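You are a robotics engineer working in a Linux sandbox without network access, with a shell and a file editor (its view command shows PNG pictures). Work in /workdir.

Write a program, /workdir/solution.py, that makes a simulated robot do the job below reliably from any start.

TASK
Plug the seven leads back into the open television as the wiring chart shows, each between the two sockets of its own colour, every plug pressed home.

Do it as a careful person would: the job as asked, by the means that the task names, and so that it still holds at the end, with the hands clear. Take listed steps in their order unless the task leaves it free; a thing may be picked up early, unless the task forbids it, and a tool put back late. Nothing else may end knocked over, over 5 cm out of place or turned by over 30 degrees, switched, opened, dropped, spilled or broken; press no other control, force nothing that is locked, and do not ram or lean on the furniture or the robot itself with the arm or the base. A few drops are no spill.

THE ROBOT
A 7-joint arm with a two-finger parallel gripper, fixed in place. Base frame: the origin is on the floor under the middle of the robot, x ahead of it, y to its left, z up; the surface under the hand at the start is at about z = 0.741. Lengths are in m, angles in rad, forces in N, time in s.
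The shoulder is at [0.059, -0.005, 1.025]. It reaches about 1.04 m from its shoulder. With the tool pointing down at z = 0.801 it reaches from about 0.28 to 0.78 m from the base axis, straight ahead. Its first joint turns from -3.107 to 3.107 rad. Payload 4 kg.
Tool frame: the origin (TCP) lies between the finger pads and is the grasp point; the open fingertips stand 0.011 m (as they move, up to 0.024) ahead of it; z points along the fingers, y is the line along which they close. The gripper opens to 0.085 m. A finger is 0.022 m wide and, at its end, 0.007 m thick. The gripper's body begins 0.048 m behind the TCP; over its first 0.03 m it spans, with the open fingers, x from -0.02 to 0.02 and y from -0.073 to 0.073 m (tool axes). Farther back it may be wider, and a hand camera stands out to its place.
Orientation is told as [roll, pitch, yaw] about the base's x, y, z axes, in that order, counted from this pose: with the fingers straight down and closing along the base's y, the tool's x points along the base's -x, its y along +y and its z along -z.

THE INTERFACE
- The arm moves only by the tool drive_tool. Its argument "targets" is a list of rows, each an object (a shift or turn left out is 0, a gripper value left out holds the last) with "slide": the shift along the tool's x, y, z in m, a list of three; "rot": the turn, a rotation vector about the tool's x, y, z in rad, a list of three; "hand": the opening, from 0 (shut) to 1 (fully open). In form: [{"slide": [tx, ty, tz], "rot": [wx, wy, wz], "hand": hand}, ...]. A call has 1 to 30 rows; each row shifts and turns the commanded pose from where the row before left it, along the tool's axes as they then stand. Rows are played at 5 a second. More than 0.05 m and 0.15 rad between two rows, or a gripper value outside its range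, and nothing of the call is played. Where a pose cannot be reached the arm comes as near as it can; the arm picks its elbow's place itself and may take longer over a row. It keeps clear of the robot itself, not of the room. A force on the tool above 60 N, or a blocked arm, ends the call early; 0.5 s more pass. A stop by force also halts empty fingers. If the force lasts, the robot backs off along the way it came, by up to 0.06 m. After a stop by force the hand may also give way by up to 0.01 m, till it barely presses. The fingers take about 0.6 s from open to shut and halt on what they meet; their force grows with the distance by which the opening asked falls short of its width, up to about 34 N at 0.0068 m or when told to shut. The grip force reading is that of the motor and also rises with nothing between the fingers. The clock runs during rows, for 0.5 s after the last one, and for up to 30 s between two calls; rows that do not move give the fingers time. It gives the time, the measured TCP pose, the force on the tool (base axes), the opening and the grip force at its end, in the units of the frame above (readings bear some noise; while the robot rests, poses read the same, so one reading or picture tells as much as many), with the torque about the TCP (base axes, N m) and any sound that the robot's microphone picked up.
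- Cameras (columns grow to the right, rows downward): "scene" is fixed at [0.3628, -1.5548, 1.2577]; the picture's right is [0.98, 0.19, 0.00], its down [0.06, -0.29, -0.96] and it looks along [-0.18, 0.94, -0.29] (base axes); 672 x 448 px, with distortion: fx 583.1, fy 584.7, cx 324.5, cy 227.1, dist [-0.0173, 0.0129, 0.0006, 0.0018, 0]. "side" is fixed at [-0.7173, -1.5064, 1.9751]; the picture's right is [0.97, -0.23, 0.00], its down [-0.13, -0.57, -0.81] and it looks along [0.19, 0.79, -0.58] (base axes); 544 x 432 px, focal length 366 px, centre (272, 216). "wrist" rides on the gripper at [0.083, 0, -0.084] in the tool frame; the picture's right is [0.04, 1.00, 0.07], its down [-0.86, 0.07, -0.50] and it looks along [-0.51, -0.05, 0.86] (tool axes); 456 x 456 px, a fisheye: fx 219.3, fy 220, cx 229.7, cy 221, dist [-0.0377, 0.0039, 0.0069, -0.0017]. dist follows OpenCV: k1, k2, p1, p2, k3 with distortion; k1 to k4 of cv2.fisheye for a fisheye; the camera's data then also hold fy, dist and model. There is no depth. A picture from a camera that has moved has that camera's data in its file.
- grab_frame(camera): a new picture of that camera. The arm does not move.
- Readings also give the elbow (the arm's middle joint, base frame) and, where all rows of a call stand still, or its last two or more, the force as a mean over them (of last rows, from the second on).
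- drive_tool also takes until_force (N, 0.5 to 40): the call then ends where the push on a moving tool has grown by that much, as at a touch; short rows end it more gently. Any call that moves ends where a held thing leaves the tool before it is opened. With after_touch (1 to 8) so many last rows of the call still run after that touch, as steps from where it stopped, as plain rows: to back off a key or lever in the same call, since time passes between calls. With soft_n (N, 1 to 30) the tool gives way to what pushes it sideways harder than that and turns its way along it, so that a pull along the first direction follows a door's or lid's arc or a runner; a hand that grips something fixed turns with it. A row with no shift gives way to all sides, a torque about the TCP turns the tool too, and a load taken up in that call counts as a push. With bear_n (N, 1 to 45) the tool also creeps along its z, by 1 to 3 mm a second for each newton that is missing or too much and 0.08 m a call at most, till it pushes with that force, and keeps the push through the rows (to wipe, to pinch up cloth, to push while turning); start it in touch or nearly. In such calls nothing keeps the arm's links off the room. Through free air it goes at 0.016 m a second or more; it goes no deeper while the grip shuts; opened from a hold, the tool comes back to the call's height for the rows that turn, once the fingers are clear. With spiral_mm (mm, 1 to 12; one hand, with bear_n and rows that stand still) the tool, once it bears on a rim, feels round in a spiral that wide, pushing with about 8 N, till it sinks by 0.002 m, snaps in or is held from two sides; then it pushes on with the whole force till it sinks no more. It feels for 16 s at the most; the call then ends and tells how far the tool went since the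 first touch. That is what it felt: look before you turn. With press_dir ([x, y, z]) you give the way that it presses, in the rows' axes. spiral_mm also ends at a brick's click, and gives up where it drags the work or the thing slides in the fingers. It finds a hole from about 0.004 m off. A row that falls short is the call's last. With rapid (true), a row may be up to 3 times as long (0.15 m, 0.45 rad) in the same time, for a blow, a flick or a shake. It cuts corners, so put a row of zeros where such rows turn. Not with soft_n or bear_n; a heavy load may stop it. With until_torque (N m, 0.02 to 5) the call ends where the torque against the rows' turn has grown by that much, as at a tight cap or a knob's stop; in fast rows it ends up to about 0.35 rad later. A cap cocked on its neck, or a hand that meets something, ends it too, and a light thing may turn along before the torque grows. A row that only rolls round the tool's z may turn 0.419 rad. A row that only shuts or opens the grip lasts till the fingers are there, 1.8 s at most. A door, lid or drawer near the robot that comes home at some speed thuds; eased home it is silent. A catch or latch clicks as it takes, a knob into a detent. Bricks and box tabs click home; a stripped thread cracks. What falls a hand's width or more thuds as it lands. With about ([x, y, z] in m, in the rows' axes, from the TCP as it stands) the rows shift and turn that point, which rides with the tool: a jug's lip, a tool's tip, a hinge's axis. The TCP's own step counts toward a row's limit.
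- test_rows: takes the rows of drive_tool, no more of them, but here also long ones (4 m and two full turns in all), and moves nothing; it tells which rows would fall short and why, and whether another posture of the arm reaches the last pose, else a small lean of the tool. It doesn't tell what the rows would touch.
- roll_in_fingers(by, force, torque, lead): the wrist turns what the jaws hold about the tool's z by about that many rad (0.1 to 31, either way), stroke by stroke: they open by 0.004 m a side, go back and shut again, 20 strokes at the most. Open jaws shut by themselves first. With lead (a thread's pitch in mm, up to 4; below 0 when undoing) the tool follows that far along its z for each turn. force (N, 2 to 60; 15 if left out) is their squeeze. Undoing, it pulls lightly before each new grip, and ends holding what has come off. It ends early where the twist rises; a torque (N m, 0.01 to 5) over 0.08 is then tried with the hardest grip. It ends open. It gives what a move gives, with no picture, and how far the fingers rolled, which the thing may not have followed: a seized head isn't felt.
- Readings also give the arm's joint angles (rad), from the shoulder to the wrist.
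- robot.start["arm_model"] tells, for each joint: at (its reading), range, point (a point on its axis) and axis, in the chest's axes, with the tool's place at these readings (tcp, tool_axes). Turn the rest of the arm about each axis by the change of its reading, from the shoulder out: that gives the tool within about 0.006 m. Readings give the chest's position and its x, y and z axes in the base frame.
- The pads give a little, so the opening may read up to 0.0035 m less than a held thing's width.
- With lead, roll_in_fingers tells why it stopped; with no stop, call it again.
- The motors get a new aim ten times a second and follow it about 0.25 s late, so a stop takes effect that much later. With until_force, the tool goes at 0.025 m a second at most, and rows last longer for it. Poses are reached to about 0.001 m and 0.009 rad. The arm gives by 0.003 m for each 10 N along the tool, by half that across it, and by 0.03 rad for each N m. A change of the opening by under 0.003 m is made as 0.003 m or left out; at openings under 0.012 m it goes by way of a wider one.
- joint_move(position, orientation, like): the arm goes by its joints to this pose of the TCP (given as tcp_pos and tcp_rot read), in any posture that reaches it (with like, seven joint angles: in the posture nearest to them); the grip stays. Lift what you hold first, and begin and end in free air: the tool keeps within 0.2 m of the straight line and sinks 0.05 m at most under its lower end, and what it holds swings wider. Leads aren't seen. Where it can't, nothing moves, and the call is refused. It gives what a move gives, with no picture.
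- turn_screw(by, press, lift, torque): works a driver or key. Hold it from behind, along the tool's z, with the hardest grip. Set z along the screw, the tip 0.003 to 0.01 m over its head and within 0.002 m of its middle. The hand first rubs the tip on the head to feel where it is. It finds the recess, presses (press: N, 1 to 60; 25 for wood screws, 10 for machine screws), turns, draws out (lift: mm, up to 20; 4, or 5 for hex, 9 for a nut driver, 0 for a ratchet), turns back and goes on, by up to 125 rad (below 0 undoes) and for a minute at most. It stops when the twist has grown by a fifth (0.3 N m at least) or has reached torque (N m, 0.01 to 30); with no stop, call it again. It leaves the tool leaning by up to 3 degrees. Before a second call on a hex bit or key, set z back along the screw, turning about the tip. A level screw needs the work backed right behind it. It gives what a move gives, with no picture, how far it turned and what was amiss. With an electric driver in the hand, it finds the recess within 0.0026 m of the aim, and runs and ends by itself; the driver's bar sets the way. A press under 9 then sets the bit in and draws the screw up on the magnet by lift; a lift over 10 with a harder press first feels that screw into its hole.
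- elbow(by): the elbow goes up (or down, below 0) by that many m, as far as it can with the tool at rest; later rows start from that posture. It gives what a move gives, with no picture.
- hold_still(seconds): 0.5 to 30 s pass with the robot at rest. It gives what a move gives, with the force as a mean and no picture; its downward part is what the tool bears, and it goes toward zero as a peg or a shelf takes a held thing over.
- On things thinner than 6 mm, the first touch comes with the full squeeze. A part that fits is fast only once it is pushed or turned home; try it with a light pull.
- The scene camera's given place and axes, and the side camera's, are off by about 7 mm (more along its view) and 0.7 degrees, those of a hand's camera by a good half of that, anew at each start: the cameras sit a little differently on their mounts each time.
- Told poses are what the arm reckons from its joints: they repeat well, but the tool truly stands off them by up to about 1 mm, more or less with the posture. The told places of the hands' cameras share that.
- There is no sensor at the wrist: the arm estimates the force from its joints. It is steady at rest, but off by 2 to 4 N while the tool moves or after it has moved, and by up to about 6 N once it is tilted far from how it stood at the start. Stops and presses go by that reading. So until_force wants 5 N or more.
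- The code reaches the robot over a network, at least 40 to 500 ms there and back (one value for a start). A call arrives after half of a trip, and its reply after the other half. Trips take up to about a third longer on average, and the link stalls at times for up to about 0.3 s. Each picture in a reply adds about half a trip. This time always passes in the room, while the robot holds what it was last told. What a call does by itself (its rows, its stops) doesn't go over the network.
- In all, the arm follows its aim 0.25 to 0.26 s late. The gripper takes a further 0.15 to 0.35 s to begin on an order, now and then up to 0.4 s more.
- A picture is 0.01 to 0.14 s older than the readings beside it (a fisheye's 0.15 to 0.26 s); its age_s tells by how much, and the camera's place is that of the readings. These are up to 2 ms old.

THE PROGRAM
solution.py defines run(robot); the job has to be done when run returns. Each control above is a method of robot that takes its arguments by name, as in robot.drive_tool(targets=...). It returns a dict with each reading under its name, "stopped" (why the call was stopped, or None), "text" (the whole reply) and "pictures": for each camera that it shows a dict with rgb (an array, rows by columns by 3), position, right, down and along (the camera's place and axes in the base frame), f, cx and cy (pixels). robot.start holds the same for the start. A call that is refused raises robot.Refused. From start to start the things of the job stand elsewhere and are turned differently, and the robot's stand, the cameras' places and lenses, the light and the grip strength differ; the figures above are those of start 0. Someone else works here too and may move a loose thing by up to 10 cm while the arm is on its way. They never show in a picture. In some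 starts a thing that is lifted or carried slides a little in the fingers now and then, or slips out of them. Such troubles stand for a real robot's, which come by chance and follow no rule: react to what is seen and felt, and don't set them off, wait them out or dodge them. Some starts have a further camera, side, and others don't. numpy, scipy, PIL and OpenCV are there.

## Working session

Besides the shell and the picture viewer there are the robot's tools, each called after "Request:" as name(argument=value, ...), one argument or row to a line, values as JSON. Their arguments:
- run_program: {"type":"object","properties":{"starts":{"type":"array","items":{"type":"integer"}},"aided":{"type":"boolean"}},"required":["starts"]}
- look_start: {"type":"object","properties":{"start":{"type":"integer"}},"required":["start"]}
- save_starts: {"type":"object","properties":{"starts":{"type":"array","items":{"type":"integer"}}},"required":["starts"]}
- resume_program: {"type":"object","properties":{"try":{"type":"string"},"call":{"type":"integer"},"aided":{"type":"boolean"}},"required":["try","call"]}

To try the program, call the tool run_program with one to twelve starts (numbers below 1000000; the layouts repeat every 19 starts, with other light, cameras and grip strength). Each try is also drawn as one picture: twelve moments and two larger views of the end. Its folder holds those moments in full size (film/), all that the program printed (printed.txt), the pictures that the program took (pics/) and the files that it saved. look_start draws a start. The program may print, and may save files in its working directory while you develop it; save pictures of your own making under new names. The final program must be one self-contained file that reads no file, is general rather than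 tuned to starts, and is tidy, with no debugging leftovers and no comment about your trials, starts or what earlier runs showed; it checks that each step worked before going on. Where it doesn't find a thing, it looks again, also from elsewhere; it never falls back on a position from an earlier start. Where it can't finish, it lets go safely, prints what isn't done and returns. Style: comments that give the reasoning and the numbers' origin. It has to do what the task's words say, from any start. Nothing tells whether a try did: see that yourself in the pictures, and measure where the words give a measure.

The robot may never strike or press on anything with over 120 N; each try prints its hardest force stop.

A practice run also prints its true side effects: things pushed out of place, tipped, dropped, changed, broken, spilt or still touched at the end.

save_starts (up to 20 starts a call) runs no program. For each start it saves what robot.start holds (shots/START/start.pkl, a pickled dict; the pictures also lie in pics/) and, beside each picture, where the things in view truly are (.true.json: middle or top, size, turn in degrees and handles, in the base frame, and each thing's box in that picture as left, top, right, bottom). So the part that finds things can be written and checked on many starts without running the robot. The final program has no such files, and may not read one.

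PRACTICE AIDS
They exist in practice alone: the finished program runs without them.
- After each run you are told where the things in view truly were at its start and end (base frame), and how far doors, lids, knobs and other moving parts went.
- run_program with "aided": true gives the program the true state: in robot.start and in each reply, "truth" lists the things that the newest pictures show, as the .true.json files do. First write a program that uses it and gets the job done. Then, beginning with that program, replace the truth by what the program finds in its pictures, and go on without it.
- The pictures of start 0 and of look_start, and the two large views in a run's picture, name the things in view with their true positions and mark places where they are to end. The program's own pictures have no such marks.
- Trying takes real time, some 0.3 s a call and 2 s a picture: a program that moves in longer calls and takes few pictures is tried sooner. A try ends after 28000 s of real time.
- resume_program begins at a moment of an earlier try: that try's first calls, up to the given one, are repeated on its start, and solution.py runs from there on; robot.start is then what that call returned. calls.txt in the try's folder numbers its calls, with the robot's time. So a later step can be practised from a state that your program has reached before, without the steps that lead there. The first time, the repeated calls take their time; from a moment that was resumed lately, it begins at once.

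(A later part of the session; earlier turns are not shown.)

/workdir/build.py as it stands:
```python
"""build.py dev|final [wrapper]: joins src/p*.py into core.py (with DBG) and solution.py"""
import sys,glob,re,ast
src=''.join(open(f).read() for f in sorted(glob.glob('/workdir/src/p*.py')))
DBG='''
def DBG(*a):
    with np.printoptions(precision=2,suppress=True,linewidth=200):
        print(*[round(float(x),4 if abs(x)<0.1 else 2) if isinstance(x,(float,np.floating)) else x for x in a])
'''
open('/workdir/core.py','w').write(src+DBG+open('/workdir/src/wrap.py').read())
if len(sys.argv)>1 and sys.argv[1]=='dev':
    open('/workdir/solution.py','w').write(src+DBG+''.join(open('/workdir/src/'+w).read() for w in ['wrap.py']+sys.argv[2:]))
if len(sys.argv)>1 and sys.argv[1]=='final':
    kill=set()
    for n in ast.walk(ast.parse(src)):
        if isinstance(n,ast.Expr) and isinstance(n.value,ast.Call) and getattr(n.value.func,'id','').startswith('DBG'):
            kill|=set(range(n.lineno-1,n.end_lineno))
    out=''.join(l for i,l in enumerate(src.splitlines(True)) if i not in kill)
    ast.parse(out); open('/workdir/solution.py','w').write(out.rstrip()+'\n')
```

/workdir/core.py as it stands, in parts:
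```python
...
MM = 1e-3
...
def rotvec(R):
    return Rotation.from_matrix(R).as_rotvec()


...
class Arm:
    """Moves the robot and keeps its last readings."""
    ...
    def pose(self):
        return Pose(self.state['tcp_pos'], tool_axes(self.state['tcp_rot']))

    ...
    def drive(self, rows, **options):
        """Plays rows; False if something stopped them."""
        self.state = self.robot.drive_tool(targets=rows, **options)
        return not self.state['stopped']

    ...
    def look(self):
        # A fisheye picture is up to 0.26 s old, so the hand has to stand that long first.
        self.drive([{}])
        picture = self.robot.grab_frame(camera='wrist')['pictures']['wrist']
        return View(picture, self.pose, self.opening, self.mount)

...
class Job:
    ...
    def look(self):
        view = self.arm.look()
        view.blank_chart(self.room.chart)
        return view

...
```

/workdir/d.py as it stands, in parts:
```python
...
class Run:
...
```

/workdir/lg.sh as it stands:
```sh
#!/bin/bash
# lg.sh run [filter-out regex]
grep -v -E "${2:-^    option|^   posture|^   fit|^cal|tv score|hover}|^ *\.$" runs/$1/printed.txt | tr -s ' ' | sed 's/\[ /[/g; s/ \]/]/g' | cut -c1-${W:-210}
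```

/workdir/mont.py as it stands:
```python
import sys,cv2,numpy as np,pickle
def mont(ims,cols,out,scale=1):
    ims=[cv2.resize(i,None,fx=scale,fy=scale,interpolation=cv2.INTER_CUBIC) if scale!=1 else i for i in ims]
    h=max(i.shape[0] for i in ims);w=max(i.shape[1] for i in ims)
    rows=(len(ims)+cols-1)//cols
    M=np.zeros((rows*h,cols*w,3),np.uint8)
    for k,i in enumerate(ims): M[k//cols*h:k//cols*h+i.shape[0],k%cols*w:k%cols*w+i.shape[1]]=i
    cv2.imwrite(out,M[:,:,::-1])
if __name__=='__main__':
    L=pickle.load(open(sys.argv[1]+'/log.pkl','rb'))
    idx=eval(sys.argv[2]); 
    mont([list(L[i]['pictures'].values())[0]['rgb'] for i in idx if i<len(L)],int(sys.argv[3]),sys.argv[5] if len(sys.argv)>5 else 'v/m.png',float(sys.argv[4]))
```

View /workdir/v/m.png

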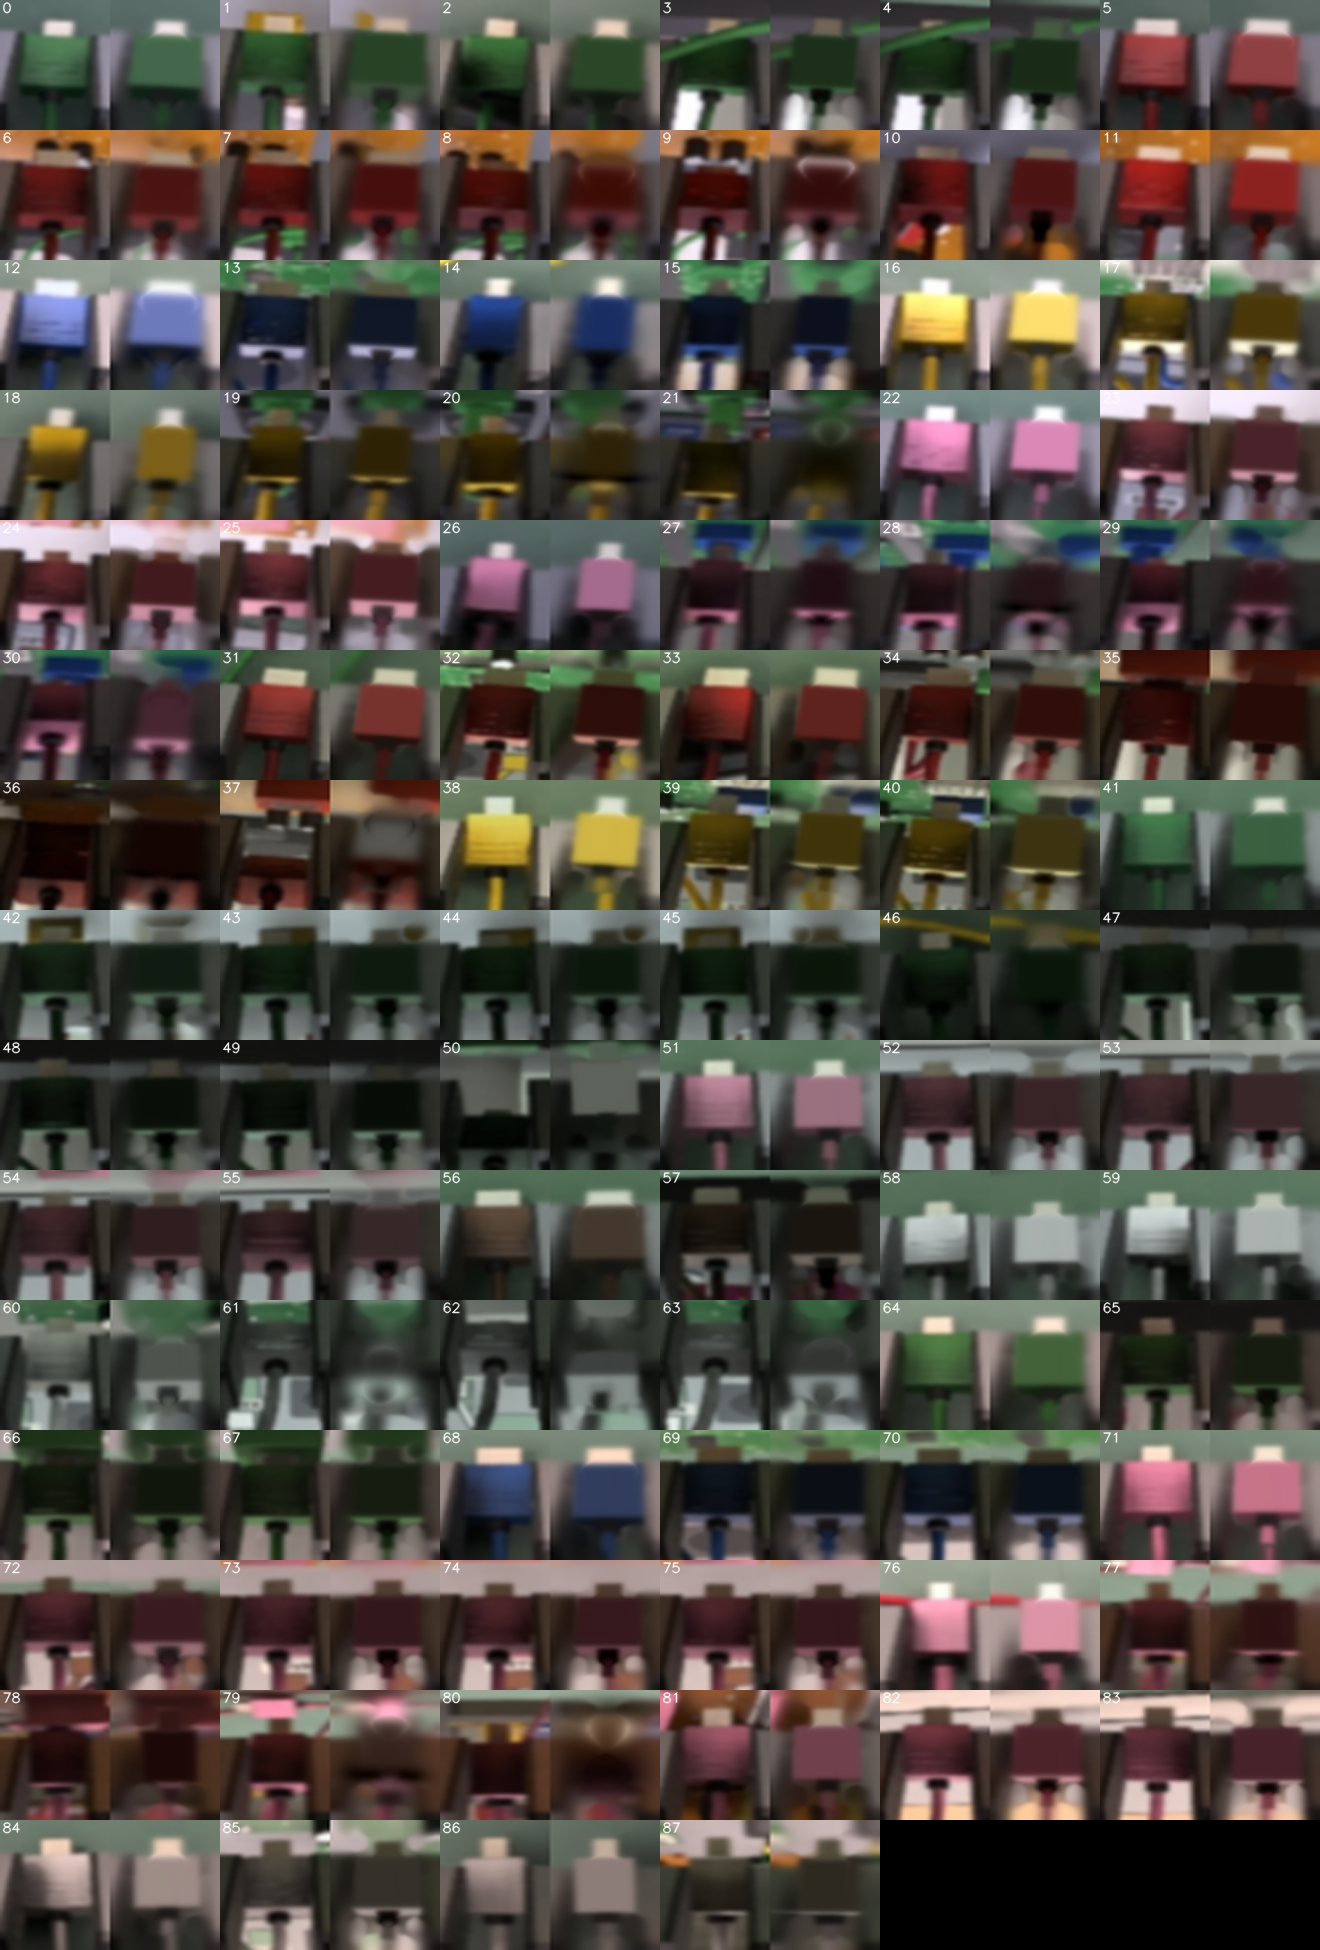

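```bash
cd /workdir; for s in 0 2 3 6; do echo start $s; ./lg.sh 008_start$s | grep -E "^==|touch|spiral|width" | sed 's/stopped in row 5.*measured one/SANK/; s/ real.*//' | awk '/^==/{h=$0;next} /width/{printf "%s w=%s\n",h,$2;next} /touch/{t=$0;next} {print t $0}' | sed 's/False//g; s/touch/t/; s/spiral/s/' | cut -c1-130; done; sed -n 205,222p runs/008_start0/calls.txt | cut -c1-150
```

```text
start 0
== green 0 t 68.2 pic 11 call 38 w=0.0179
 t [-0.93 0.09 5.64] [-3.1 -1. 1.3]  s [0.44 -1.96 -1.06] [-2.2 0.8 0.1] True SANK [0.0007, -0.0018, -0.0066] 0.0179
== green 1 t 227.2 pic 28 call 112 w=0.0182
 t [0.62 -0.02 5.97] [-1.5 0.2 0.6]  s [0.6 -2.34 3.77] [-0.3 2.8 8.6]  None [-0.0005, -0.0025, -0.002] 0.0179
 t [0.4 0.15 5.17] [-0.2 0. 2.]  s [1.88 -0.27 -5.33] [-2.3 -1.5 -0.4] True SANK [0.0012, -0.0006, -0.0106] 0.0179
== red 0 t 379.0 pic 47 call 189 w=0.0179
 t [-0.19 0.27 6.05] [-1.4 -1.2 0.7]  s [0.67 -2.65 5.35] [6.4 13. 8.2]  None [0.0002, -0.003, -0.0006] 0.0179
 t [0.44 0.04 5.75] [-2.1 0. 1.7]  s [6.12 -1.89 3.66] [3.3 13.7 7.9]  None [0.0054, -0.0028, -0.0018] 0.0179
 t [0.4 0.44 5.05] [-1.3 -0.7 -0.4]  s [-5.94 -2.84 -3.27] [-1.4 -0.9 1.]  SANK [-0.0069, -0.0025, -0.008] 0.0179
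== red 0 t 621.4 pic 72 call 298 w=0.0179
 t [0.56 -0.66 6.51] [-1.9 -1.2 2.2]  s [-2.4 -0.21 -1.19] [-0.2 -1.2 -1.6] True SANK [-0.0029, 0.0006, -0.0078] 0.0179
== blue 0 t 769.5 pic 94 call 382 w=0.0179
 t [-0.07 0.42 7.62] [-0.1 0.5 -2.7]  s [0.23 0.56 -2.48] [-1.9 1.1 -1.2] True SANK [0.0003, 0.0, -0.0098] 0.0179
== blue 1 t 890.3 pic 107 call 438 w=0.0122
 t [0.51 0.35 7.82] [-0.1 -0.9 1.7]  s [0.67 2.59 -1.18] [-0.7 -1.8 1.3] True SANK [0.0007, 0.0021, -0.0086] 0.0122
== yellow 0 t 1009.0 pic 125 call 505 w=0.0179
 t [-0.33 0.26 9.86] [-1. -0.6 -2.3]  s [-4.81 0.83 -0.45] [0.6 0.8 -2.4] True SANK [-0.0044, 0.0012, -0.0101] 0.0179
== yellow 1 t 1246.2 pic 153 call 621 w=0.0125
 t [0.2 0.06 8.45] [0.4 -2. -2.9]  s [-3.01 -0.02 5.54] [3.5 -6.9 5.6]  None [-0.0032, 0.0009, -0.0031] 0.0122
 t [0.04 -1.07 5.05] [1.6 -1.1 -1.6]  s [-0.11 -9.64 -6.15] [1.5 -0.6 -3.9]  SANK [-0.0013, -0.0085, -0.0112] 0.0122
 t [0.02 -0.06 2.05] [-0.3 0.1 -3.]  s [0.45 -7.56 -8.75] [0.9 0.1 -3.3] True SANK [-0.0005, -0.0073, -0.0108] 0.0122
== pink 0 t 1426.4 pic 174 call 709 w=0.0179
 t [0.28 0.35 8.09] [-1.4 -0.1 -2.1]  s [-5.92 0.91 4.58] [-2.6 -8.9 5.8]  None [-0.0058, 0.0015, -0.0031] 0.0179
 t [-0.46 0.1 9.23] [-4.3 1.1 1.7]  s [0.27 0.79 5.73] [5.2 -10.4 7.2]  None [0.0011, 0.0011, -0.002] 0.0179
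 t [-0.33 0.72 6.83] [-0.2 0.1 -0.6]  s [-3.54 0.03 -6.37] [-2.2 -1.1 0.8] True SANK [-0.0033, -0.0006, -0.013] 0.0179
== pink 1 t 1593.1 pic 189 call 778 w=0.0122
 t [-0.19 0.13 6.41] [0.6 -1.6 1.3]  s [1.77 3.99 2.91] [2. -1.1 4.7]  None [0.0024, 0.0038, -0.0035] 0.0122
 t [-0.4 0.21 7.65] [0. -1.1 0.6]  s [-1.49 11.06 -3.05] [1.9 -0.3 -0.7]  SANK [0.0004, 0.011, -0.0108] 0.0122
 t [-0.2 0.1 8.06] [-0.5 -0.7 0.3]  s [0.53 -4.24 3.26] [-2.2 -0.8 2.2]  SANK [-0.0002, -0.0044, -0.0048] 0.0122
start 2
== red 0 t 381.5 pic 53 call 199 w=0.0181
 t [-0.34 0.27 7.63] [-1.4 -1.6 1.8]  s [-1.14 -0.34 -2.07] [-2.2 -0.8 2.8] True SANK [-0.0009, -0.001, -0.0096] 0.0181
== red 1 t 480.3 pic 61 call 240 w=0.0191
 t [0.15 0.05 7.52] [0.6 0.2 2.2]  s [0.63 -0.09 -0.88] [0.4 -1.1 2.2]  SANK [0.0005, -0.0001, -0.0084] 0.0181
 t [0.23 0.34 6.52] [0.5 0.1 1.9]  s [13.36 -1.79 -15.88] [7.9 3.4 19.6]  None [0.0131, 0.0018, -0.0223] 0.0181
 t [0.19 -0.18 -3.08] [0.6 -1.1 2.]  s [10.8 4.15 -15.58] [-6.1 -2.2 9.8]  None [0.0083, 0.007, -0.0047] 0.0181
== yellow 0 t 933.5 pic 126 call 487 w=0.0181
 t [0.76 -0.21 9.92] [-2.9 -0.7 1.4]  s [-3.3 -1.34 6.22] [-2.5 -0.6 9.]  None [-0.0035, -0.0021, -0.0034] 0.0181
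 t [-0.33 0.31 8.42] [-3.4 -0.6 1.9]  s [-4.54 -0.57 -2.68] [-1. 0.1 -0.3] True SANK [-0.0035, -0.0017, -0.0106] 0.0181
start 3
== green 0 t 81.7 pic 12 call 42 w=0.018
 t [-0.87 0.05 7.25] [-0.9 -3.5 -0.2]  s [0.15 -0.75 4.45] [-2.5 -4.9 9.5]  None [0.0011, -0.0005, -0.0011] 0.018
 t [0.13 0.29 5.05] [-0.7 -3.5 1.2]  s [1.58 -0.84 4.35] [2.1 -3.1 8.3]  None [0.0016, -0.0008, -0.0005] 0.018
 t [0.41 -0.2 4.55] [-0.4 -1.9 0.]  s [0.75 -0.82 4.25] [5.4 6.3 8.4]  None [0.0003, -0.0005, -0.0003] 0.018
== green 0 t 357.7 pic 38 call 159 w=0.0184
 t [0.01 0.1 8.44] [-0.1 -2.3 1.4]  s [1.22 -0.75 6.04] [1. -3.3 9.3]  None [0.0013, -0.0006, -0.0024] 0.018
 t [1.07 -0.19 6.04] [-0.9 -4.2 0.2]  s [3.15 -2.02 4.83] [-0.3 -5.2 9.]  None [0.0027, -0.0011, -0.0011] 0.018
 t [-0.26 -0.13 6.34] [-0.4 -2.4 2.2]  s [13.15 0.4 -16.17] [-0.1 -2.1 1.9]  SANK [0.0128, 0.004, -0.0226] 0.018
== pink 0 t 1193.4 pic 162 call 634 w=0.018
 t [0.66 0.37 6.66] [0.2 -2.1 -1.]  s [0.76 1.07 5.06] [4.2 -9.5 6.7]  None [0.0001, 0.0008, -0.0014] 0.018
 t [0.64 -0.46 6.36] [0.7 -0.9 0.5]  s [-1.13 -0.47 4.56] [5.4 7.1 6.9]  None [-0.0011, -0.0011, -0.0016] 0.018
 t [-0.78 0.05 5.56] [0.7 0.2 -1.]  s [-5.06 -0.4 3.46] [-0.2 0.7 8.1]  None [-0.0042, -0.0018, -0.0021] 0.018
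== brown 0 t 1545.5 pic 206 call 813 w=0.018
 t [0.69 0.22 7.85] [-2. -2.7 0.3]  s [-1.3 0.59 -1.05] [-1.1 -1.6 -0.3] True SANK [-0.0023, -0.0002, -0.0087] 0.018
== white 0 t 1802.6 pic 236 call 941 w=0.0184
== white 0 t 1862.0 pic 244 call 973 w=0.018
 t [-3.5 0.24 10.32] [-1.3 -0.1 1.5]  s [-7.81 0.42 8.72] [5.4 -0.1 5.7]  None [-0.0044, -0.0011, -0.0017] 0.018
 t [-0.5 -0.19 11.62] [-0.5 -1.1 -1.3]  s [-10.64 -0.02 6.52] [-0.8 -0.1 -0.3]  SANK [-0.0097, -0.0026, -0.0051] 0.018
 t [-0.88 -0.81 11.42] [-1.4 -0.4 1.4]  s [-9.78 1.91 10.73] [-7. -6.8 12.8]  None [-0.0094, 0.0005, -0.0009] 0.018
== white 0 t 2143.2 pic 278 call 1111 w=0.0
start 6
== green 0 t 271.4 pic 40 call 143 w=0.0179
 t [-0.33 0.05 5.62] [0.7 0.4 0.6]  s [-0.24 0.06 -0.08] [0.3 1.4 0.7]  SANK [0.0006, -0.0001, -0.0055] 0.0179
 t [-0.35 0.14 4.22] [0.1 1. -0.4]  s [-1.67 -0.94 1.42] [-0.6 0.4 6.9]  None [-0.0012, -0.0007, -0.0028] 0.0179
 t [0.65 1.27 6.52] [-0.2 1.8 -0.8]  s [0.1 -0.09 -5.28] [0.8 1.1 -0.9] True SANK [-0.0007, -0.0011, -0.0122] 0.0179
== blue 0 t 630.5 pic 91 call 335 w=0.0179
 t [0.07 -0.26 7.53] [0.1 -0.2 -0.2]  s [-0.54 -1.31 2.03] [-0.9 1.1 1.]  SANK [-0.0006, -0.0008, -0.0056] 0.0179
 t [-0.24 -0.12 7.44] [-0.1 -0.3 0.7]  s [3.72 -1.08 -2.06] [0.9 0. 0.2] True SANK [0.0034, -0.0015, -0.0095] 0.0179
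== blue 1 t 785.7 pic 105 call 405 w=0.0216
== blue 1 t 877.2 pic 123 call 467 w=0.0216
== pink 0 t 1152.8 pic 172 call 637 w=0.0179
 t [0.71 -0.41 5.73] [0.1 1.3 1.8]  s [0.32 0.01 3.83] [4. -4.9 8.]  None [-0.0004, 0.0003, -0.0017] 0.0179
 t [0.48 0.25 5.53] [0.1 -0.4 0.9]  s [-1.6 -0.58 4.03] [0.1 -1.9 7.6]  None [-0.0019, -0.0007, -0.0015] 0.0179
 t [0.44 -0.06 5.03] [-0.8 0.8 -0.2]  s [-1.7 -1.62 3.13] [2.1 -1.9 7.9]  None [-0.0022, -0.0013, -0.0017] 0.0179
== pink 0 t 1311.4 pic 184 call 696 w=0.012
 t [-0.1 -1.19 7.94] [2.8 -0.1 2.9]  s [0.96 -5.48 -1.55] [2.3 -0.3 3.6]  SANK [0.0002, -0.0048, -0.0094] 0.012
 t [0.35 0.12 6.84] [1.9 -0.1 2.6]  s [1.28 -6.02 4.15] [1.3 9.5 10.8]  None [-0.0001, -0.0062, -0.0026] 0.012
 t [0.35 -0.39 5.84] [1.3 -0.3 2.9]  s [-0.39 -7.4 -5.45] [1.3 -1.1 3.3]  SANK [-0.002, -0.0068, -0.0111] 0.012
== pink 0 t 1594.3 pic 218 call 829 w=0.0179
 t [-0.27 0.3 9.13] [-2.3 0.8 1.7]  s [1.64 -2.08 6.03] [-1.5 0.6 10.1]  None [0.0015, -0.0026, -0.0021] 0.0179
 t [0.18 0.59 7.53] [-0.1 -0.9 1.3]  s [-0.56 0.21 -2.47] [-0.3 -0.9 2.3] True SANK [-0.0005, -0.0002, -0.01] 0.0179
== white 0 t 1964.9 pic 270 call 1025 w=0.0179
 t [-0.19 -0.04 6.] [1.2 -0.8 2.]  s [-1. -0.12 -1.] [0. 0.1 -0.4] True SANK [-0.0006, 0.0003, -0.007] 0.0179
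== white 1 t 2097.2 pic 284 call 1085 w=0.012
 t [0.36 -0.29 8.33] [2.9 0.6 2.5]  s [-0.85 1.69 -0.58] [2.6 0.5 4.2] True SANK [-0.0009, 0.0022, -0.0089] 0.012
205 411.6 s drive_tool
206 416.3 s joint_move
207 417.7 s drive_tool
208 418.6 s drive_tool
209 418.9 s grab_frame
210 421.4 s drive_tool
211 424.4 s joint_move
212 425.8 s drive_tool
213 427.2 s drive_tool
214 428.5 s drive_tool
215 429.5 s drive_tool
216 429.7 s grab_frame
217 431.4 s drive_tool
218 432.4 s drive_tool
219 432.6 s grab_frame
220 434.1 s drive_tool
221 435.0 s drive_tool
222 435.2 s grab_frame
```

```bash
cd /workdir; python3 - <<'E'
from d import *
for s in (0,3):
    r=Run(f'008_start{s}')
    k=[i for i,c in enumerate(r.L['calls']) if 'spiral_mm' in c[1]][0]
    for i in range(k-9,k+1):
        c=r.L['calls'][i]; print(i+1,c[0],c[1],{a:c[2].get(a) for a in ('time_s','tcp_pos','ft_force')}, (c[2].get('stopped') or '')[:150])
E
sed -n 72,80p runs/008_start0/calls.txt; ls src
```

```text
71 drive_tool {'targets': 30} {'time_s': 145.1, 'tcp_pos': [0.447, -0.1984, 1.0188], 'ft_force': [-1.3, -0.4, -1.4]} 
72 drive_tool {'targets': 28} {'time_s': 151.4, 'tcp_pos': [0.4431, -0.3938, 0.9563], 'ft_force': [-0.3, -1.0, 0.8]} 
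73 drive_tool {'targets': 17, 'until_force': 15} {'time_s': 163.0, 'tcp_pos': [0.4142, -0.1748, 0.8445], 'ft_force': [-1.8, -0.4, 0.6]} 
74 drive_tool {'targets': 1} {'time_s': 163.9, 'tcp_pos': [0.4142, -0.1747, 0.8444], 'ft_force': [-1.6, -0.6, 0.3]} 
75 grab_frame {'camera': 'wrist'} {'time_s': None, 'tcp_pos': None, 'ft_force': None} 
76 drive_tool {'targets': 2} {'time_s': 165.5, 'tcp_pos': [0.414, -0.1752, 0.8246], 'ft_force': [-2.3, -0.5, -0.2]} 
77 drive_tool {'targets': 1} {'time_s': 166.4, 'tcp_pos': [0.4147, -0.1738, 0.8248], 'ft_force': [-2.0, -0.8, 0.0]} 
78 drive_tool {'targets': 1} {'time_s': 167.4, 'tcp_pos': [0.4142, -0.1754, 0.8248], 'ft_force': [-0.8, -0.8, -1.4]} 
79 drive_tool {'targets': 10, 'until_force': 7} {'time_s': 169.6, 'tcp_pos': [0.4134, -0.1744, 0.8171], 'ft_force': [-3.1, -1.0, 1.3]} stopped in row 8: the force on the tool changed by as much as was asked; the commanded pose now lies on the row's line, as far along as the tool got
80 drive_tool {'targets': 5, 'bear_n': 24, 'spiral_mm': 4, 'press_dir': [0.4706993074347434, 0.002088992270746058, 0.8822912206815537]} {'time_s': 179.8, 'tcp_pos': [0.4145, -0.1766, 0.8104], 'ft_force': [-2.2, 0.8, 0.1]} stopped in row 5: it sank and bears again, or is held from two sides; the commanded pose is now the measured one
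78 drive_tool {'targets': 30} {'time_s': 167.0, 'tcp_pos': [0.574, -0.2025, 0.9528], 'ft_force': [-0.9, -1.9, 1.6]} 
79 drive_tool {'targets': 1} {'time_s': 167.8, 'tcp_pos': [0.5742, -0.2021, 0.949], 'ft_force': [-1.2, -2.4, 0.5]} 
80 drive_tool {'targets': 17, 'until_force': 15} {'time_s': 179.3, 'tcp_pos': [0.4628, -0.0117, 0.8354], 'ft_force': [-1.6, -2.7, 0.6]} 
81 drive_tool {'targets': 1} {'time_s': 180.2, 'tcp_pos': [0.4631, -0.0121, 0.8358], 'ft_force': [-1.7, -2.6, 0.6]} 
82 grab_frame {'camera': 'wrist'} {'time_s': None, 'tcp_pos': None, 'ft_force': None} 
83 drive_tool {'targets': 2} {'time_s': 181.4, 'tcp_pos': [0.4629, -0.0117, 0.815], 'ft_force': [-0.2, -1.5, 0.6]} 
84 drive_tool {'targets': 1} {'time_s': 182.3, 'tcp_pos': [0.4629, -0.0116, 0.816], 'ft_force': [0.2, -1.0, 0.6]} 
85 drive_tool {'targets': 1} {'time_s': 183.1, 'tcp_pos': [0.4617, -0.0115, 0.8148], 'ft_force': [0.8, -0.5, -0.2]} 
86 drive_tool {'targets': 9, 'until_force': 7} {'time_s': 184.7, 'tcp_pos': [0.4618, -0.0118, 0.8096], 'ft_force': [-0.9, -3.5, -0.2]} stopped in row 5: the force on the tool changed by as much as was asked; the commanded pose now lies on the row's line, as far along as the tool got
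87 drive_tool {'targets': 5, 'bear_n': 24, 'spiral_mm': 4, 'press_dir': [0.5113296528512637, 0.0005277925081280984, 0.8593844934312435]} {'time_s': 201.9, 'tcp_pos': [0.463, -0.0123, 0.8068], 'ft_force': [-2.5, -4.9, 9.5]} 
72 151.4 s drive_tool
73 163.0 s drive_tool
74 163.9 s drive_tool
75 164.1 s grab_frame
76 165.5 s drive_tool
77 166.4 s drive_tool
78 167.4 s drive_tool
79 169.6 s drive_tool
80 179.8 s drive_tool
p1_model.py
p2_scene.py
p3_plugs.py
p4_arm.py
p5_plan.py
p6_job.py
wrap.py
```

```bash
cd /workdir; cat > src/x1.py <<'E'

def run(robot):
    arm=Arm(robot); H=arm.pose; cmd=[np.zeros(3)]
    def go(*ps,**k):
        rows=[]
        for p in ps:
            p=np.array(p,float); rows.append({'slide':(H.R.T@(p-cmd[0])*MM).tolist()}); cmd[0]=p
        arm.drive(rows,**k); m=(arm.pose.p-H.p)*1e3
        return m
    for p in [(0,0,0),(0.5,0,0),(1,0,0),(1.5,0,0),(1,0,0),(0.5,0,0),(0.5,0,0),(0.5,0.5,0),(0.5,1,0),(0.5,0.5,0),(0.5,0.45,0),(0.5,0.4,0),(0.5,0.4,-1),(0.5,0.4,-2),(0.5,0.4,-3),(0.5,0.4,0),(0.5,0.4,-3),(0.5,0.4,0),(0.5,0.4,-3)]:
        m=go(p); DBG('free',p,m-p,rotvec(arm.pose.R@H.R.T)*1e3,arm.force)
    for o in [(u,0) for u in np.arange(-3,3.1,0.5)]+[(0,v) for v in np.arange(-2,3.1,0.5)]:
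        go((*cmd[0][:2],-2),(*o,-2),(*o,-2),(*o,-4),(*o,-6),(*o,-7.5),(*o,-9),(*o,-9)); m=(arm.pose.p-H.p)*1e3
        DBG('poke',np.array(o),m,arm.force,arm.state.get('heard'))
    go((*cmd[0][:2],-2),(0,0.5,-2),(0,0.5,-2))
    for z in np.arange(-3,-24,-1.0):
        m=go((0,0.5,z)); DBG('push',z,m,arm.force,arm.state.get('heard'))
E
python3 build.py dev x1.py
```

```text
(no output)
```

Request:
resume_program(
  try="008_start0",
  call=78,
)

```text
start 0: the program ran to its end; ended at 263 s after 65 calls; force stops 0; side effects: tw green b is still touched; picture: runs/009_start0/film.png
truly, at the start (base frame, m): brown lead middle [0.448, 0.144, 0.744]; brown plug middle [0.325, 0.174, 0.747], turned -104.0 degrees; brown plug middle [0.57, 0.115, 0.747], turned -104.0 degrees; pink lead middle [0.473, 0.243, 0.744]; pink plug middle [0.352, 0.271, 0.747], turned -102.0 degrees; pink plug middle [0.594, 0.218, 0.747], turned -102.0 degrees; red lead middle [0.562, 0.161, 0.744]; red plug middle [0.439, 0.211, 0.747], turned -112.0 degrees; red plug middle [0.687, 0.113, 0.747], turned -112.0 degrees; blue lead middle [0.329, -0.496, 0.744]; blue plug middle [0.202, -0.464, 0.747], turned -104.0 degrees; blue plug middle [0.456, -0.526, 0.747], turned -104.0 degrees; green lead middle [0.505, 0.305, 0.744]; green plug middle [0.376, 0.341, 0.747], turned -105.0 degrees; green plug middle [0.635, 0.272, 0.747], turned -105.0 degrees; yellow lead middle [0.431, -0.425, 0.744]
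truly, at the end (base frame, m): brown lead middle [0.448, 0.144, 0.744]; brown plug middle [0.325, 0.174, 0.747], turned -104.0 degrees; pink lead middle [0.473, 0.243, 0.744]; pink plug middle [0.352, 0.271, 0.747], turned -102.0 degrees; red lead middle [0.562, 0.161, 0.744]; red plug middle [0.439, 0.211, 0.747], turned -112.0 degrees; red plug middle [0.687, 0.113, 0.747], turned -112.0 degrees; blue lead middle [0.329, -0.496, 0.744]; blue plug middle [0.202, -0.464, 0.747], turned -104.0 degrees; blue plug middle [0.456, -0.526, 0.747], turned -104.0 degrees; green lead middle [0.362, -0.246, 0.806]; green plug middle [0.358, -0.36, 0.751], turned 9.0 degrees; green plug middle [0.398, -0.172, 0.795], turned -97.0 degrees; yellow lead middle [0.431, -0.425, 0.744]; yellow plug middle [0.309, -0.395, 0.747], turned -103.0 degrees; yellow plug middle [0.554, -0.453, 0.747], turned -103.0 degrees
4] [-0.6  1.4  0.8]
free (0.5, 0.4, 0) [ 0.2  0.8 -0.7] [-1.51  2.2   0.94] [-0.9 -0.1  0. ]
free (0.5, 0.4, -3) [ 0.3  0.8 -0.1] [-1.51  2.2   0.94] [-1.6  0.2  0.5]
poke [-3.  0.] [-2.4  0.4 -7.4] [-1.5 -0.1  4.3] None
poke [-2.5  0. ] [-2.4  0.3 -7.4] [-1.2  0.7  4.1] None
poke [-2.  0.] [-2.4  0.4 -7.6] [-0.2  0.3  3.5] None
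poke [-1.5  0. ] [-2.3  0.7 -7.6] [-2.1  1.3  4.7] None
poke [-1.  0.] [-1.3  0.9 -6.9] [-0.8  0.8  3.4] None
poke [-0.5  0. ] [-1.3  0.8 -7.3] [-1.9  0.5  5.2] None
poke [0. 0.] [-0.7  0.9 -7. ] [-1.8 -0.3  4.7] None
poke [0.5 0. ] [-0.7  0.8 -7.1] [ 0.1 -0.9  5.1] None
poke [1. 0.] [-0.5  0.8 -7.4] [-2.4 -0.4  4.1] None
poke [1.5 0. ] [ 0.9  0.7 -6.9] [-2.   0.1  3.7] None
poke [2. 0.] [ 0.9  0.8 -7.1] [-1.7  0.5  5.7] None
poke [2.5 0. ] [ 0.9  0.7 -7. ] [-1.7 -0.3  4.2] None
poke [3. 0.] [ 1.2  0.8 -7.1] [-4.2  0.6  3.9] None
poke [ 0. -2.] [-1.9 -0.7 -6.5] [-1.2 -0.3  4.6] None
poke [ 0.  -1.5] [-2.  -0.6 -6.5] [-0.9 -0.5  4.5] None
poke [ 0. -1.] [-2.   0.6 -6.5] [-1.5  0.   3.8] None
poke [ 0.  -0.5] [-2.1  0.7 -6.5] [-1.2  0.   4.3] None
poke [0. 0.] [-2.   1.4 -6.5] [-1.7  0.7  3.3] None
poke [0.  0.5] [-2.   1.8 -6.5] [-2.  -0.5  4.7] None
poke [0. 1.] [-1.8  2.8 -6.2] [-0.9  0.   4.4] None
poke [0.  1.5] [-2.2  2.7 -6.2] [-1.2 -1.3  4.8] None
poke [0. 2.] [-2.4  3.5 -6.3] [-1.2 -0.2  3.7] None
poke [0.  2.5] [-2.5  3.6 -6.3] [ 0.2 -0.4  2.6] None
poke [0. 3.] [-2.3  4.5 -6.4] [-2.   0.7  1.9] None
push -3.0 [-2.8  1.9 -1.9] [-0.4 -0.5  0.7] None
push -4.0 [-2.7  2.1 -2.9] [-0.4 -0.9 -0.6] None
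push -5.0 [-2.8  1.8 -4. ] [-0.7 -0.3 -0.1] None
push -6.0 [-2.9  2.  -5.2] [-0.7 -0.9  0.3] None
push -7.0 [-2.7  1.8 -6. ] [-1.3 -1.   0.1] None
push -8.0 [-2.4  1.8 -6.3] [-1.  -1.   2.1] None
push -9.0 [-2.4  1.7 -6.3] [-1.2 -1.   3.5] None
push -10.0 [-2.3  1.7 -6.3] [-1.4 -0.7  5.8] None
push -11.0 [-2.3  1.7 -6.4] [-1.8 -0.5  7.9] None
push -12.0 [-2.2  1.7 -6.4] [-2.1 -0.3 10.2] None
push -13.0 [-2.2  1.7 -6.4] [-2.4 -0.1 12.4] None
push -14.0 [-2.2  1.9 -6.6] [-2.8  0.1 14.7] None
push -15.0 [-2.1  1.9 -6.7] [-3.2  0.3 17.1] None
push -16.0 [-2.   1.9 -6.7] [-3.4  0.5 19.3] None
push -17.0 [-1.9  1.9 -6.8] [-3.7  0.6 21.3] None
push -18.0 [-0.6  1.7 -7.3] [-2.2  1.5 21.9] None
push -19.0 [-0.3  1.6 -7.5] [-0.4  0.8 24.2] None
push -20.0 [ 0.2  1.5 -7.9] [-0.5  1.1 26. ] None
push -21.0 [ 0.4  1.4 -8. ] [-0.3  1.  25.7] None
push -22.0 [ 1.   1.3 -8.8] [ 1.6  1.  27.5] None
push -23.0 [ 2.1  1.1 -9.9] [ 1.3  0.3 26.4] None
```

```bash
cd /workdir; grep free runs/009_start0/printed.txt; ls runs/009_start0; tail -3 runs/009_start0/calls.txt
```

```text
free (0, 0, 0) [-0.1  0.2 -0.1] [-1.51  2.2   0.94] [-0.8 -0.8 -1.5]
free (0.5, 0, 0) [0.8 0.4 0.1] [-1.51  2.2   0.94] [-0.5  0.3 -0.4]
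free (1, 0, 0) [0.1 0.3 0. ] [-1.51  2.2   0.94] [-0.5  0.4 -0.4]
free (1.5, 0, 0) [ 0.5  0.4 -0.1] [-1.51  2.2   0.94] [-1.1  0.5 -1.8]
free (1, 0, 0) [-0.1  0.2 -0.2] [-1.51  2.2   0.94] [-1.  -0.7 -0.6]
free (0.5, 0, 0) [ 0.4  0.2 -0.1] [-1.51  2.2   0.94] [-1.  -0.5 -0.5]
free (0.5, 0, 0) [ 0.4  0.2 -0.2] [-1.51  2.2   0.94] [-1.  -0.6 -0.5]
free (0.5, 0.5, 0) [ 0.2  0.9 -0.2] [-1.51  2.2   0.94] [-0.6 -0.3 -0.1]
free (0.5, 1, 0) [ 0.3  0.2 -0.1] [-1.51  2.2   0.94] [-0.6 -0.4 -0.1]
free (0.5, 0.5, 0) [ 0.2  0.7 -0.1] [-1.51  2.2   0.94] [-0.6 -0.4 -0.2]
free (0.5, 0.45, 0) [ 0.3   0.75 -0.1 ] [-1.51  2.2   0.94] [-0.6 -0.4 -0.2]
free (0.5, 0.4, 0) [ 0.2  0.8 -0.1] [-1.51  2.2   0.94] [-0.6 -0.4 -0.2]
free (0.5, 0.4, -1) [ 0.3  1.1 -0.3] [-1.51  2.2   0.94] [-0.5  0.5 -0.8]
free (0.5, 0.4, -2) [ 0.2  0.7 -0. ] [-1.51  2.2   0.94] [-0.7  1.   0.3]
free (0.5, 0.4, -3) [ 0.2  1.  -0.5] [-1.51  2.2   0.94] [-0.4  0.2 -0.5]
free (0.5, 0.4, 0) [ 0.2  0.8 -0.1] [-1.63  1.21  0.94] [-1.3  0.  -1. ]
free (0.5, 0.4, -3) [ 0.4  1.1 -0.4] [-1.51  2.2   0.94] [-0.6  1.4  0.8]
free (0.5, 0.4, 0) [ 0.2  0.8 -0.7] [-1.51  2.2   0.94] [-0.9 -0.1  0. ]
free (0.5, 0.4, -3) [ 0.3  0.8 -0.1] [-1.51  2.2   0.94] [-1.6  0.2  0.5]
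calls.txt
film
film.png
printed.txt
solution.py
141 261.0 s drive_tool
142 261.9 s drive_tool
143 262.9 s drive_tool
```

```bash
cd /workdir; cat > src/x1.py <<'E'

def _run(robot):
    arm=Arm(robot); H=arm.pose; cmd=[np.zeros(3)]
    def go(*ps,**k):
        rows=[]
        for p in ps:
            p=np.array(p,float); rows.append({'slide':(H.R.T@(p-cmd[0])*MM).tolist()}); cmd[0]=p
        arm.drive(rows,**k); m=(arm.pose.p-H.p)*1e3
        return m
    def say(t): DBG(t,cmd[0],(arm.pose.p-H.p)*1e3,arm.force,arm.state.get('mean force',''),arm.state.get('heard') or '')
    arm.look()
    go((0.2,1.5,0),(0.2,1.5,-5),(0.2,1.5,-7),(0.2,1.5,-9)); say('down'); print(arm.state['text'][:400])
    arm.look()
    for v in np.arange(0.8,-4.5,-0.7): go((0.2,v,-9)); say('sweep')
    go((0.2,-1.2,-9)); say('back'); arm.look()
    for u in (1.2,2.2,3.2,0.2,-1.8,-2.8,0.2): go((u,-1.2,-9)); say('u')
    go((0.2,-1.2,-7)); say('up')
    for z in np.arange(-8,-28,-1.0):
        go((0.2,-1.2,z)); say('push')
E
python3 build.py dev x1.py
```

```text
(no output)
```

Request:
resume_program(
  try="008_start0",
  call=78,
)

```text
start 0: the program ran to its end; ended at 208 s after 44 calls; force stops 0; side effects: tw green b is still touched; picture: runs/010_start0/film.png
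truly, at the start (base frame, m): brown lead middle [0.448, 0.144, 0.744]; brown plug middle [0.325, 0.174, 0.747], turned -104.0 degrees; brown plug middle [0.57, 0.115, 0.747], turned -104.0 degrees; pink lead middle [0.473, 0.243, 0.744]; pink plug middle [0.352, 0.271, 0.747], turned -102.0 degrees; pink plug middle [0.594, 0.218, 0.747], turned -102.0 degrees; red lead middle [0.562, 0.161, 0.744]; red plug middle [0.439, 0.211, 0.747], turned -112.0 degrees; red plug middle [0.687, 0.113, 0.747], turned -112.0 degrees; blue lead middle [0.329, -0.496, 0.744]; blue plug middle [0.202, -0.464, 0.747], turned -104.0 degrees; blue plug middle [0.456, -0.526, 0.747], turned -104.0 degrees; green lead middle [0.505, 0.305, 0.744]; green plug middle [0.376, 0.341, 0.747], turned -105.0 degrees; green plug middle [0.635, 0.272, 0.747], turned -105.0 degrees; yellow lead middle [0.431, -0.425, 0.744]
truly, at the end (base frame, m): brown lead middle [0.448, 0.144, 0.744]; brown plug middle [0.325, 0.174, 0.747], turned -104.0 degrees; pink lead middle [0.473, 0.243, 0.744]; pink plug middle [0.352, 0.271, 0.747], turned -102.0 degrees; red lead middle [0.562, 0.161, 0.744]; red plug middle [0.439, 0.211, 0.747], turned -112.0 degrees; red plug middle [0.687, 0.113, 0.747], turned -112.0 degrees; blue lead middle [0.329, -0.496, 0.744]; blue plug middle [0.202, -0.464, 0.747], turned -104.0 degrees; blue plug middle [0.456, -0.526, 0.747], turned -104.0 degrees; green lead middle [0.354, -0.245, 0.8]; green plug middle [0.359, -0.36, 0.752], turned 7.0 degrees; green plug middle [0.397, -0.173, 0.787], turned -97.0 degrees; yellow lead middle [0.431, -0.425, 0.744]; yellow plug middle [0.309, -0.395, 0.747], turned -103.0 degrees; yellow plug middle [0.554, -0.453, 0.747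], turned -103.0 degrees
                                                                                                                                                                                                                                                                                                                                                                                                                                                                                                                                                                                                                                                                                                                                                                                                                                                                                                                                                                                                                                                                                                                                                                                                                                                                                                                                                                                                                                                                                                                                                                                                                                                                                                                                                                                                                                                                                                                                                                                                                                                                                                                                                                                                                                                                                                                                                                                                                                                                       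                                                                                                                           .
```

```bash
cd /workdir; ./lg.sh 010_start0; ls runs/010_start0/pics | tail -4
```

```text
down [0.2 1.5 -9.] [0.7 2.2 -6.2] [-3. -0.3 6.8] 
time_s: 170.3
tcp_pos: [0.4147, -0.1731, 0.8185]
tcp_rot: [-0.003, -0.494, 3.021]
ft_force: [-3.0, -0.3, 6.8]
wrist_torque: [0.18, -0.32, 0.03]
grip_width: 0.0179
finger_force: 33.7
joint angles: [-0.251, 0.831, 0.201, 1.518, -0.009, 1.279, 0.305]
elbow: [0.36, -0.083, 1.3078]
joints allow a turn about the tool's z of: [4.363, -3.665]
chest position: [-0.0003, -0.0001, 1.0248]
chest axes: [[1.0, 0
sweep [0.2 0.8 -9.] [0.6 2.1 -6.2] [-2. 1.5 7.] 
sweep [0.2 0.1 -9.] [0.6 2.1 -6.2] [-2. 1.3 6.9] 
sweep [0.2 -0.6 -9.] [0.6 1.9 -6.2] [-2.4 2.9 7.1] 
sweep [0.2 -1.3 -9.] [1. 0.9 -6.1] [-1.5 3.7 6.7] 
sweep [0.2 -2. -9.] [1. 0.9 -6.1] [-1.6 3.8 6.7] 
sweep [0.2 -2.7 -9.] [1.3 -0.2 -6.] [-1.6 2.5 7.9] 
sweep [0.2 -3.4 -9.] [1.3 -0.2 -6.] [-1.7 2.4 7.5] 
sweep [0.2 -4.1 -9.] [1.3 -1.9 -6.1] [-1.1 3. 6.4] 
back [0.2 -1.2 -9.] [1.3 -1.6 -6.1] [-1.2 -1. 8.4] 
u [1.2 -1.2 -9.] [1.4 -1.6 -6.2] [-2.5 -1.8 6.3] 
u [2.2 -1.2 -9.] [1.6 -1.7 -6.2] [-4.3 -1.5 7.2] 
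u [3.2 -1.2 -9.] [1.7 -1.7 -6.3] [-5.9 -2.1 7.1] 
u [0.2 -1.2 -9.] [1.3 -1.6 -6.1] [-2.4 -2.3 5.7] 
u [-1.8 -1.2 -9.] [0.3 -1.3 -6.2] [1.2 -1. 4.8] 
u [-2.8 -1.2 -9.] [-1.7 -0.6 -7.1] [0.3 -0.3 4.1] 
u [0.2 -1.2 -9.] [-1.2 -0.6 -7.3] [-3.7 -0.9 3.7] 
up [0.2 -1.2 -7.] [-1.4 -0.5 -7.2] [-2.9 -1.3 -0.4] 
push [0.2 -1.2 -8.] [-1.2 -0.6 -7.3] [-3.7 0.4 2.3] 
push [0.2 -1.2 -9.] [-1.2 -0.5 -7.3] [-3.7 -0.8 4.3] 
push [0.2 -1.2 -10.] [-1.2 -0.3 -7.6] [-4.4 0.8 7.2] 
push [0.2 -1.2 -11.] [-1. -0.3 -7.7] [-4.7 1.1 9.4] 
push [0.2 -1.2 -12.] [-0.9 -0.2 -8.] [-4.9 1.4 11.2] 
push [0.2 -1.2 -13.] [-0.7 -0.2 -8.4] [-5.2 1.7 13.4] 
push [0.2 -1.2 -14.] [-0.6 -0.1 -8.4] [-5.2 1.5 14.1] 
push [0.2 -1.2 -15.] [-0.8 -0.1 -9.7] [-5.4 2.3 13.7] 
push [0.2 -1.2 -16.] [-0.6 0. -10.6] [-5.2 2.4 13.8] 
push [0.2 -1.2 -17.] [-0.6 0. -10.7] [-5.2 2.3 16.] 
push [0.2 -1.2 -18.] [-0.5 -0.1 -10.7] [-5.4 2.5 18.3] 
push [0.2 -1.2 -19.] [-0.6 0. -14.2] [-5.1 0.7 12.4] snap
push [0.2 -1.2 -20.] [-0.6 0. -14.5] [-4.9 0.7 13.7] 
push [0.2 -1.2 -21.] [-0.5 0. -14.5] [-5.2 0.8 15.9] 
push [0.2 -1.2 -22.] [-0.5 0. -14.6] [-5.4 1.1 18.2] 
push [0.2 -1.2 -23.] [-0.5 0. -14.6] [-5.9 1.4 21.] 
push [0.2 -1.2 -24.] [-0.4 0. -14.6] [-6.2 1.6 22.9] 
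push [0.2 -1.2 -25.] [-0.4 0. -14.6] [-6.7 1.7 24.9] 
push [0.2 -1.2 -26.] [-0.4 0. -14.6] [-7. 1.8 27.3] 
push [0.2 -1.2 -27.] [-0.4 0. -14.7] [-7.3 2. 29.2] 
END pic 3 call 44 real 46 cpu 1
105_wrist.json
105_wrist.png
117_wrist.json
117_wrist.png
```

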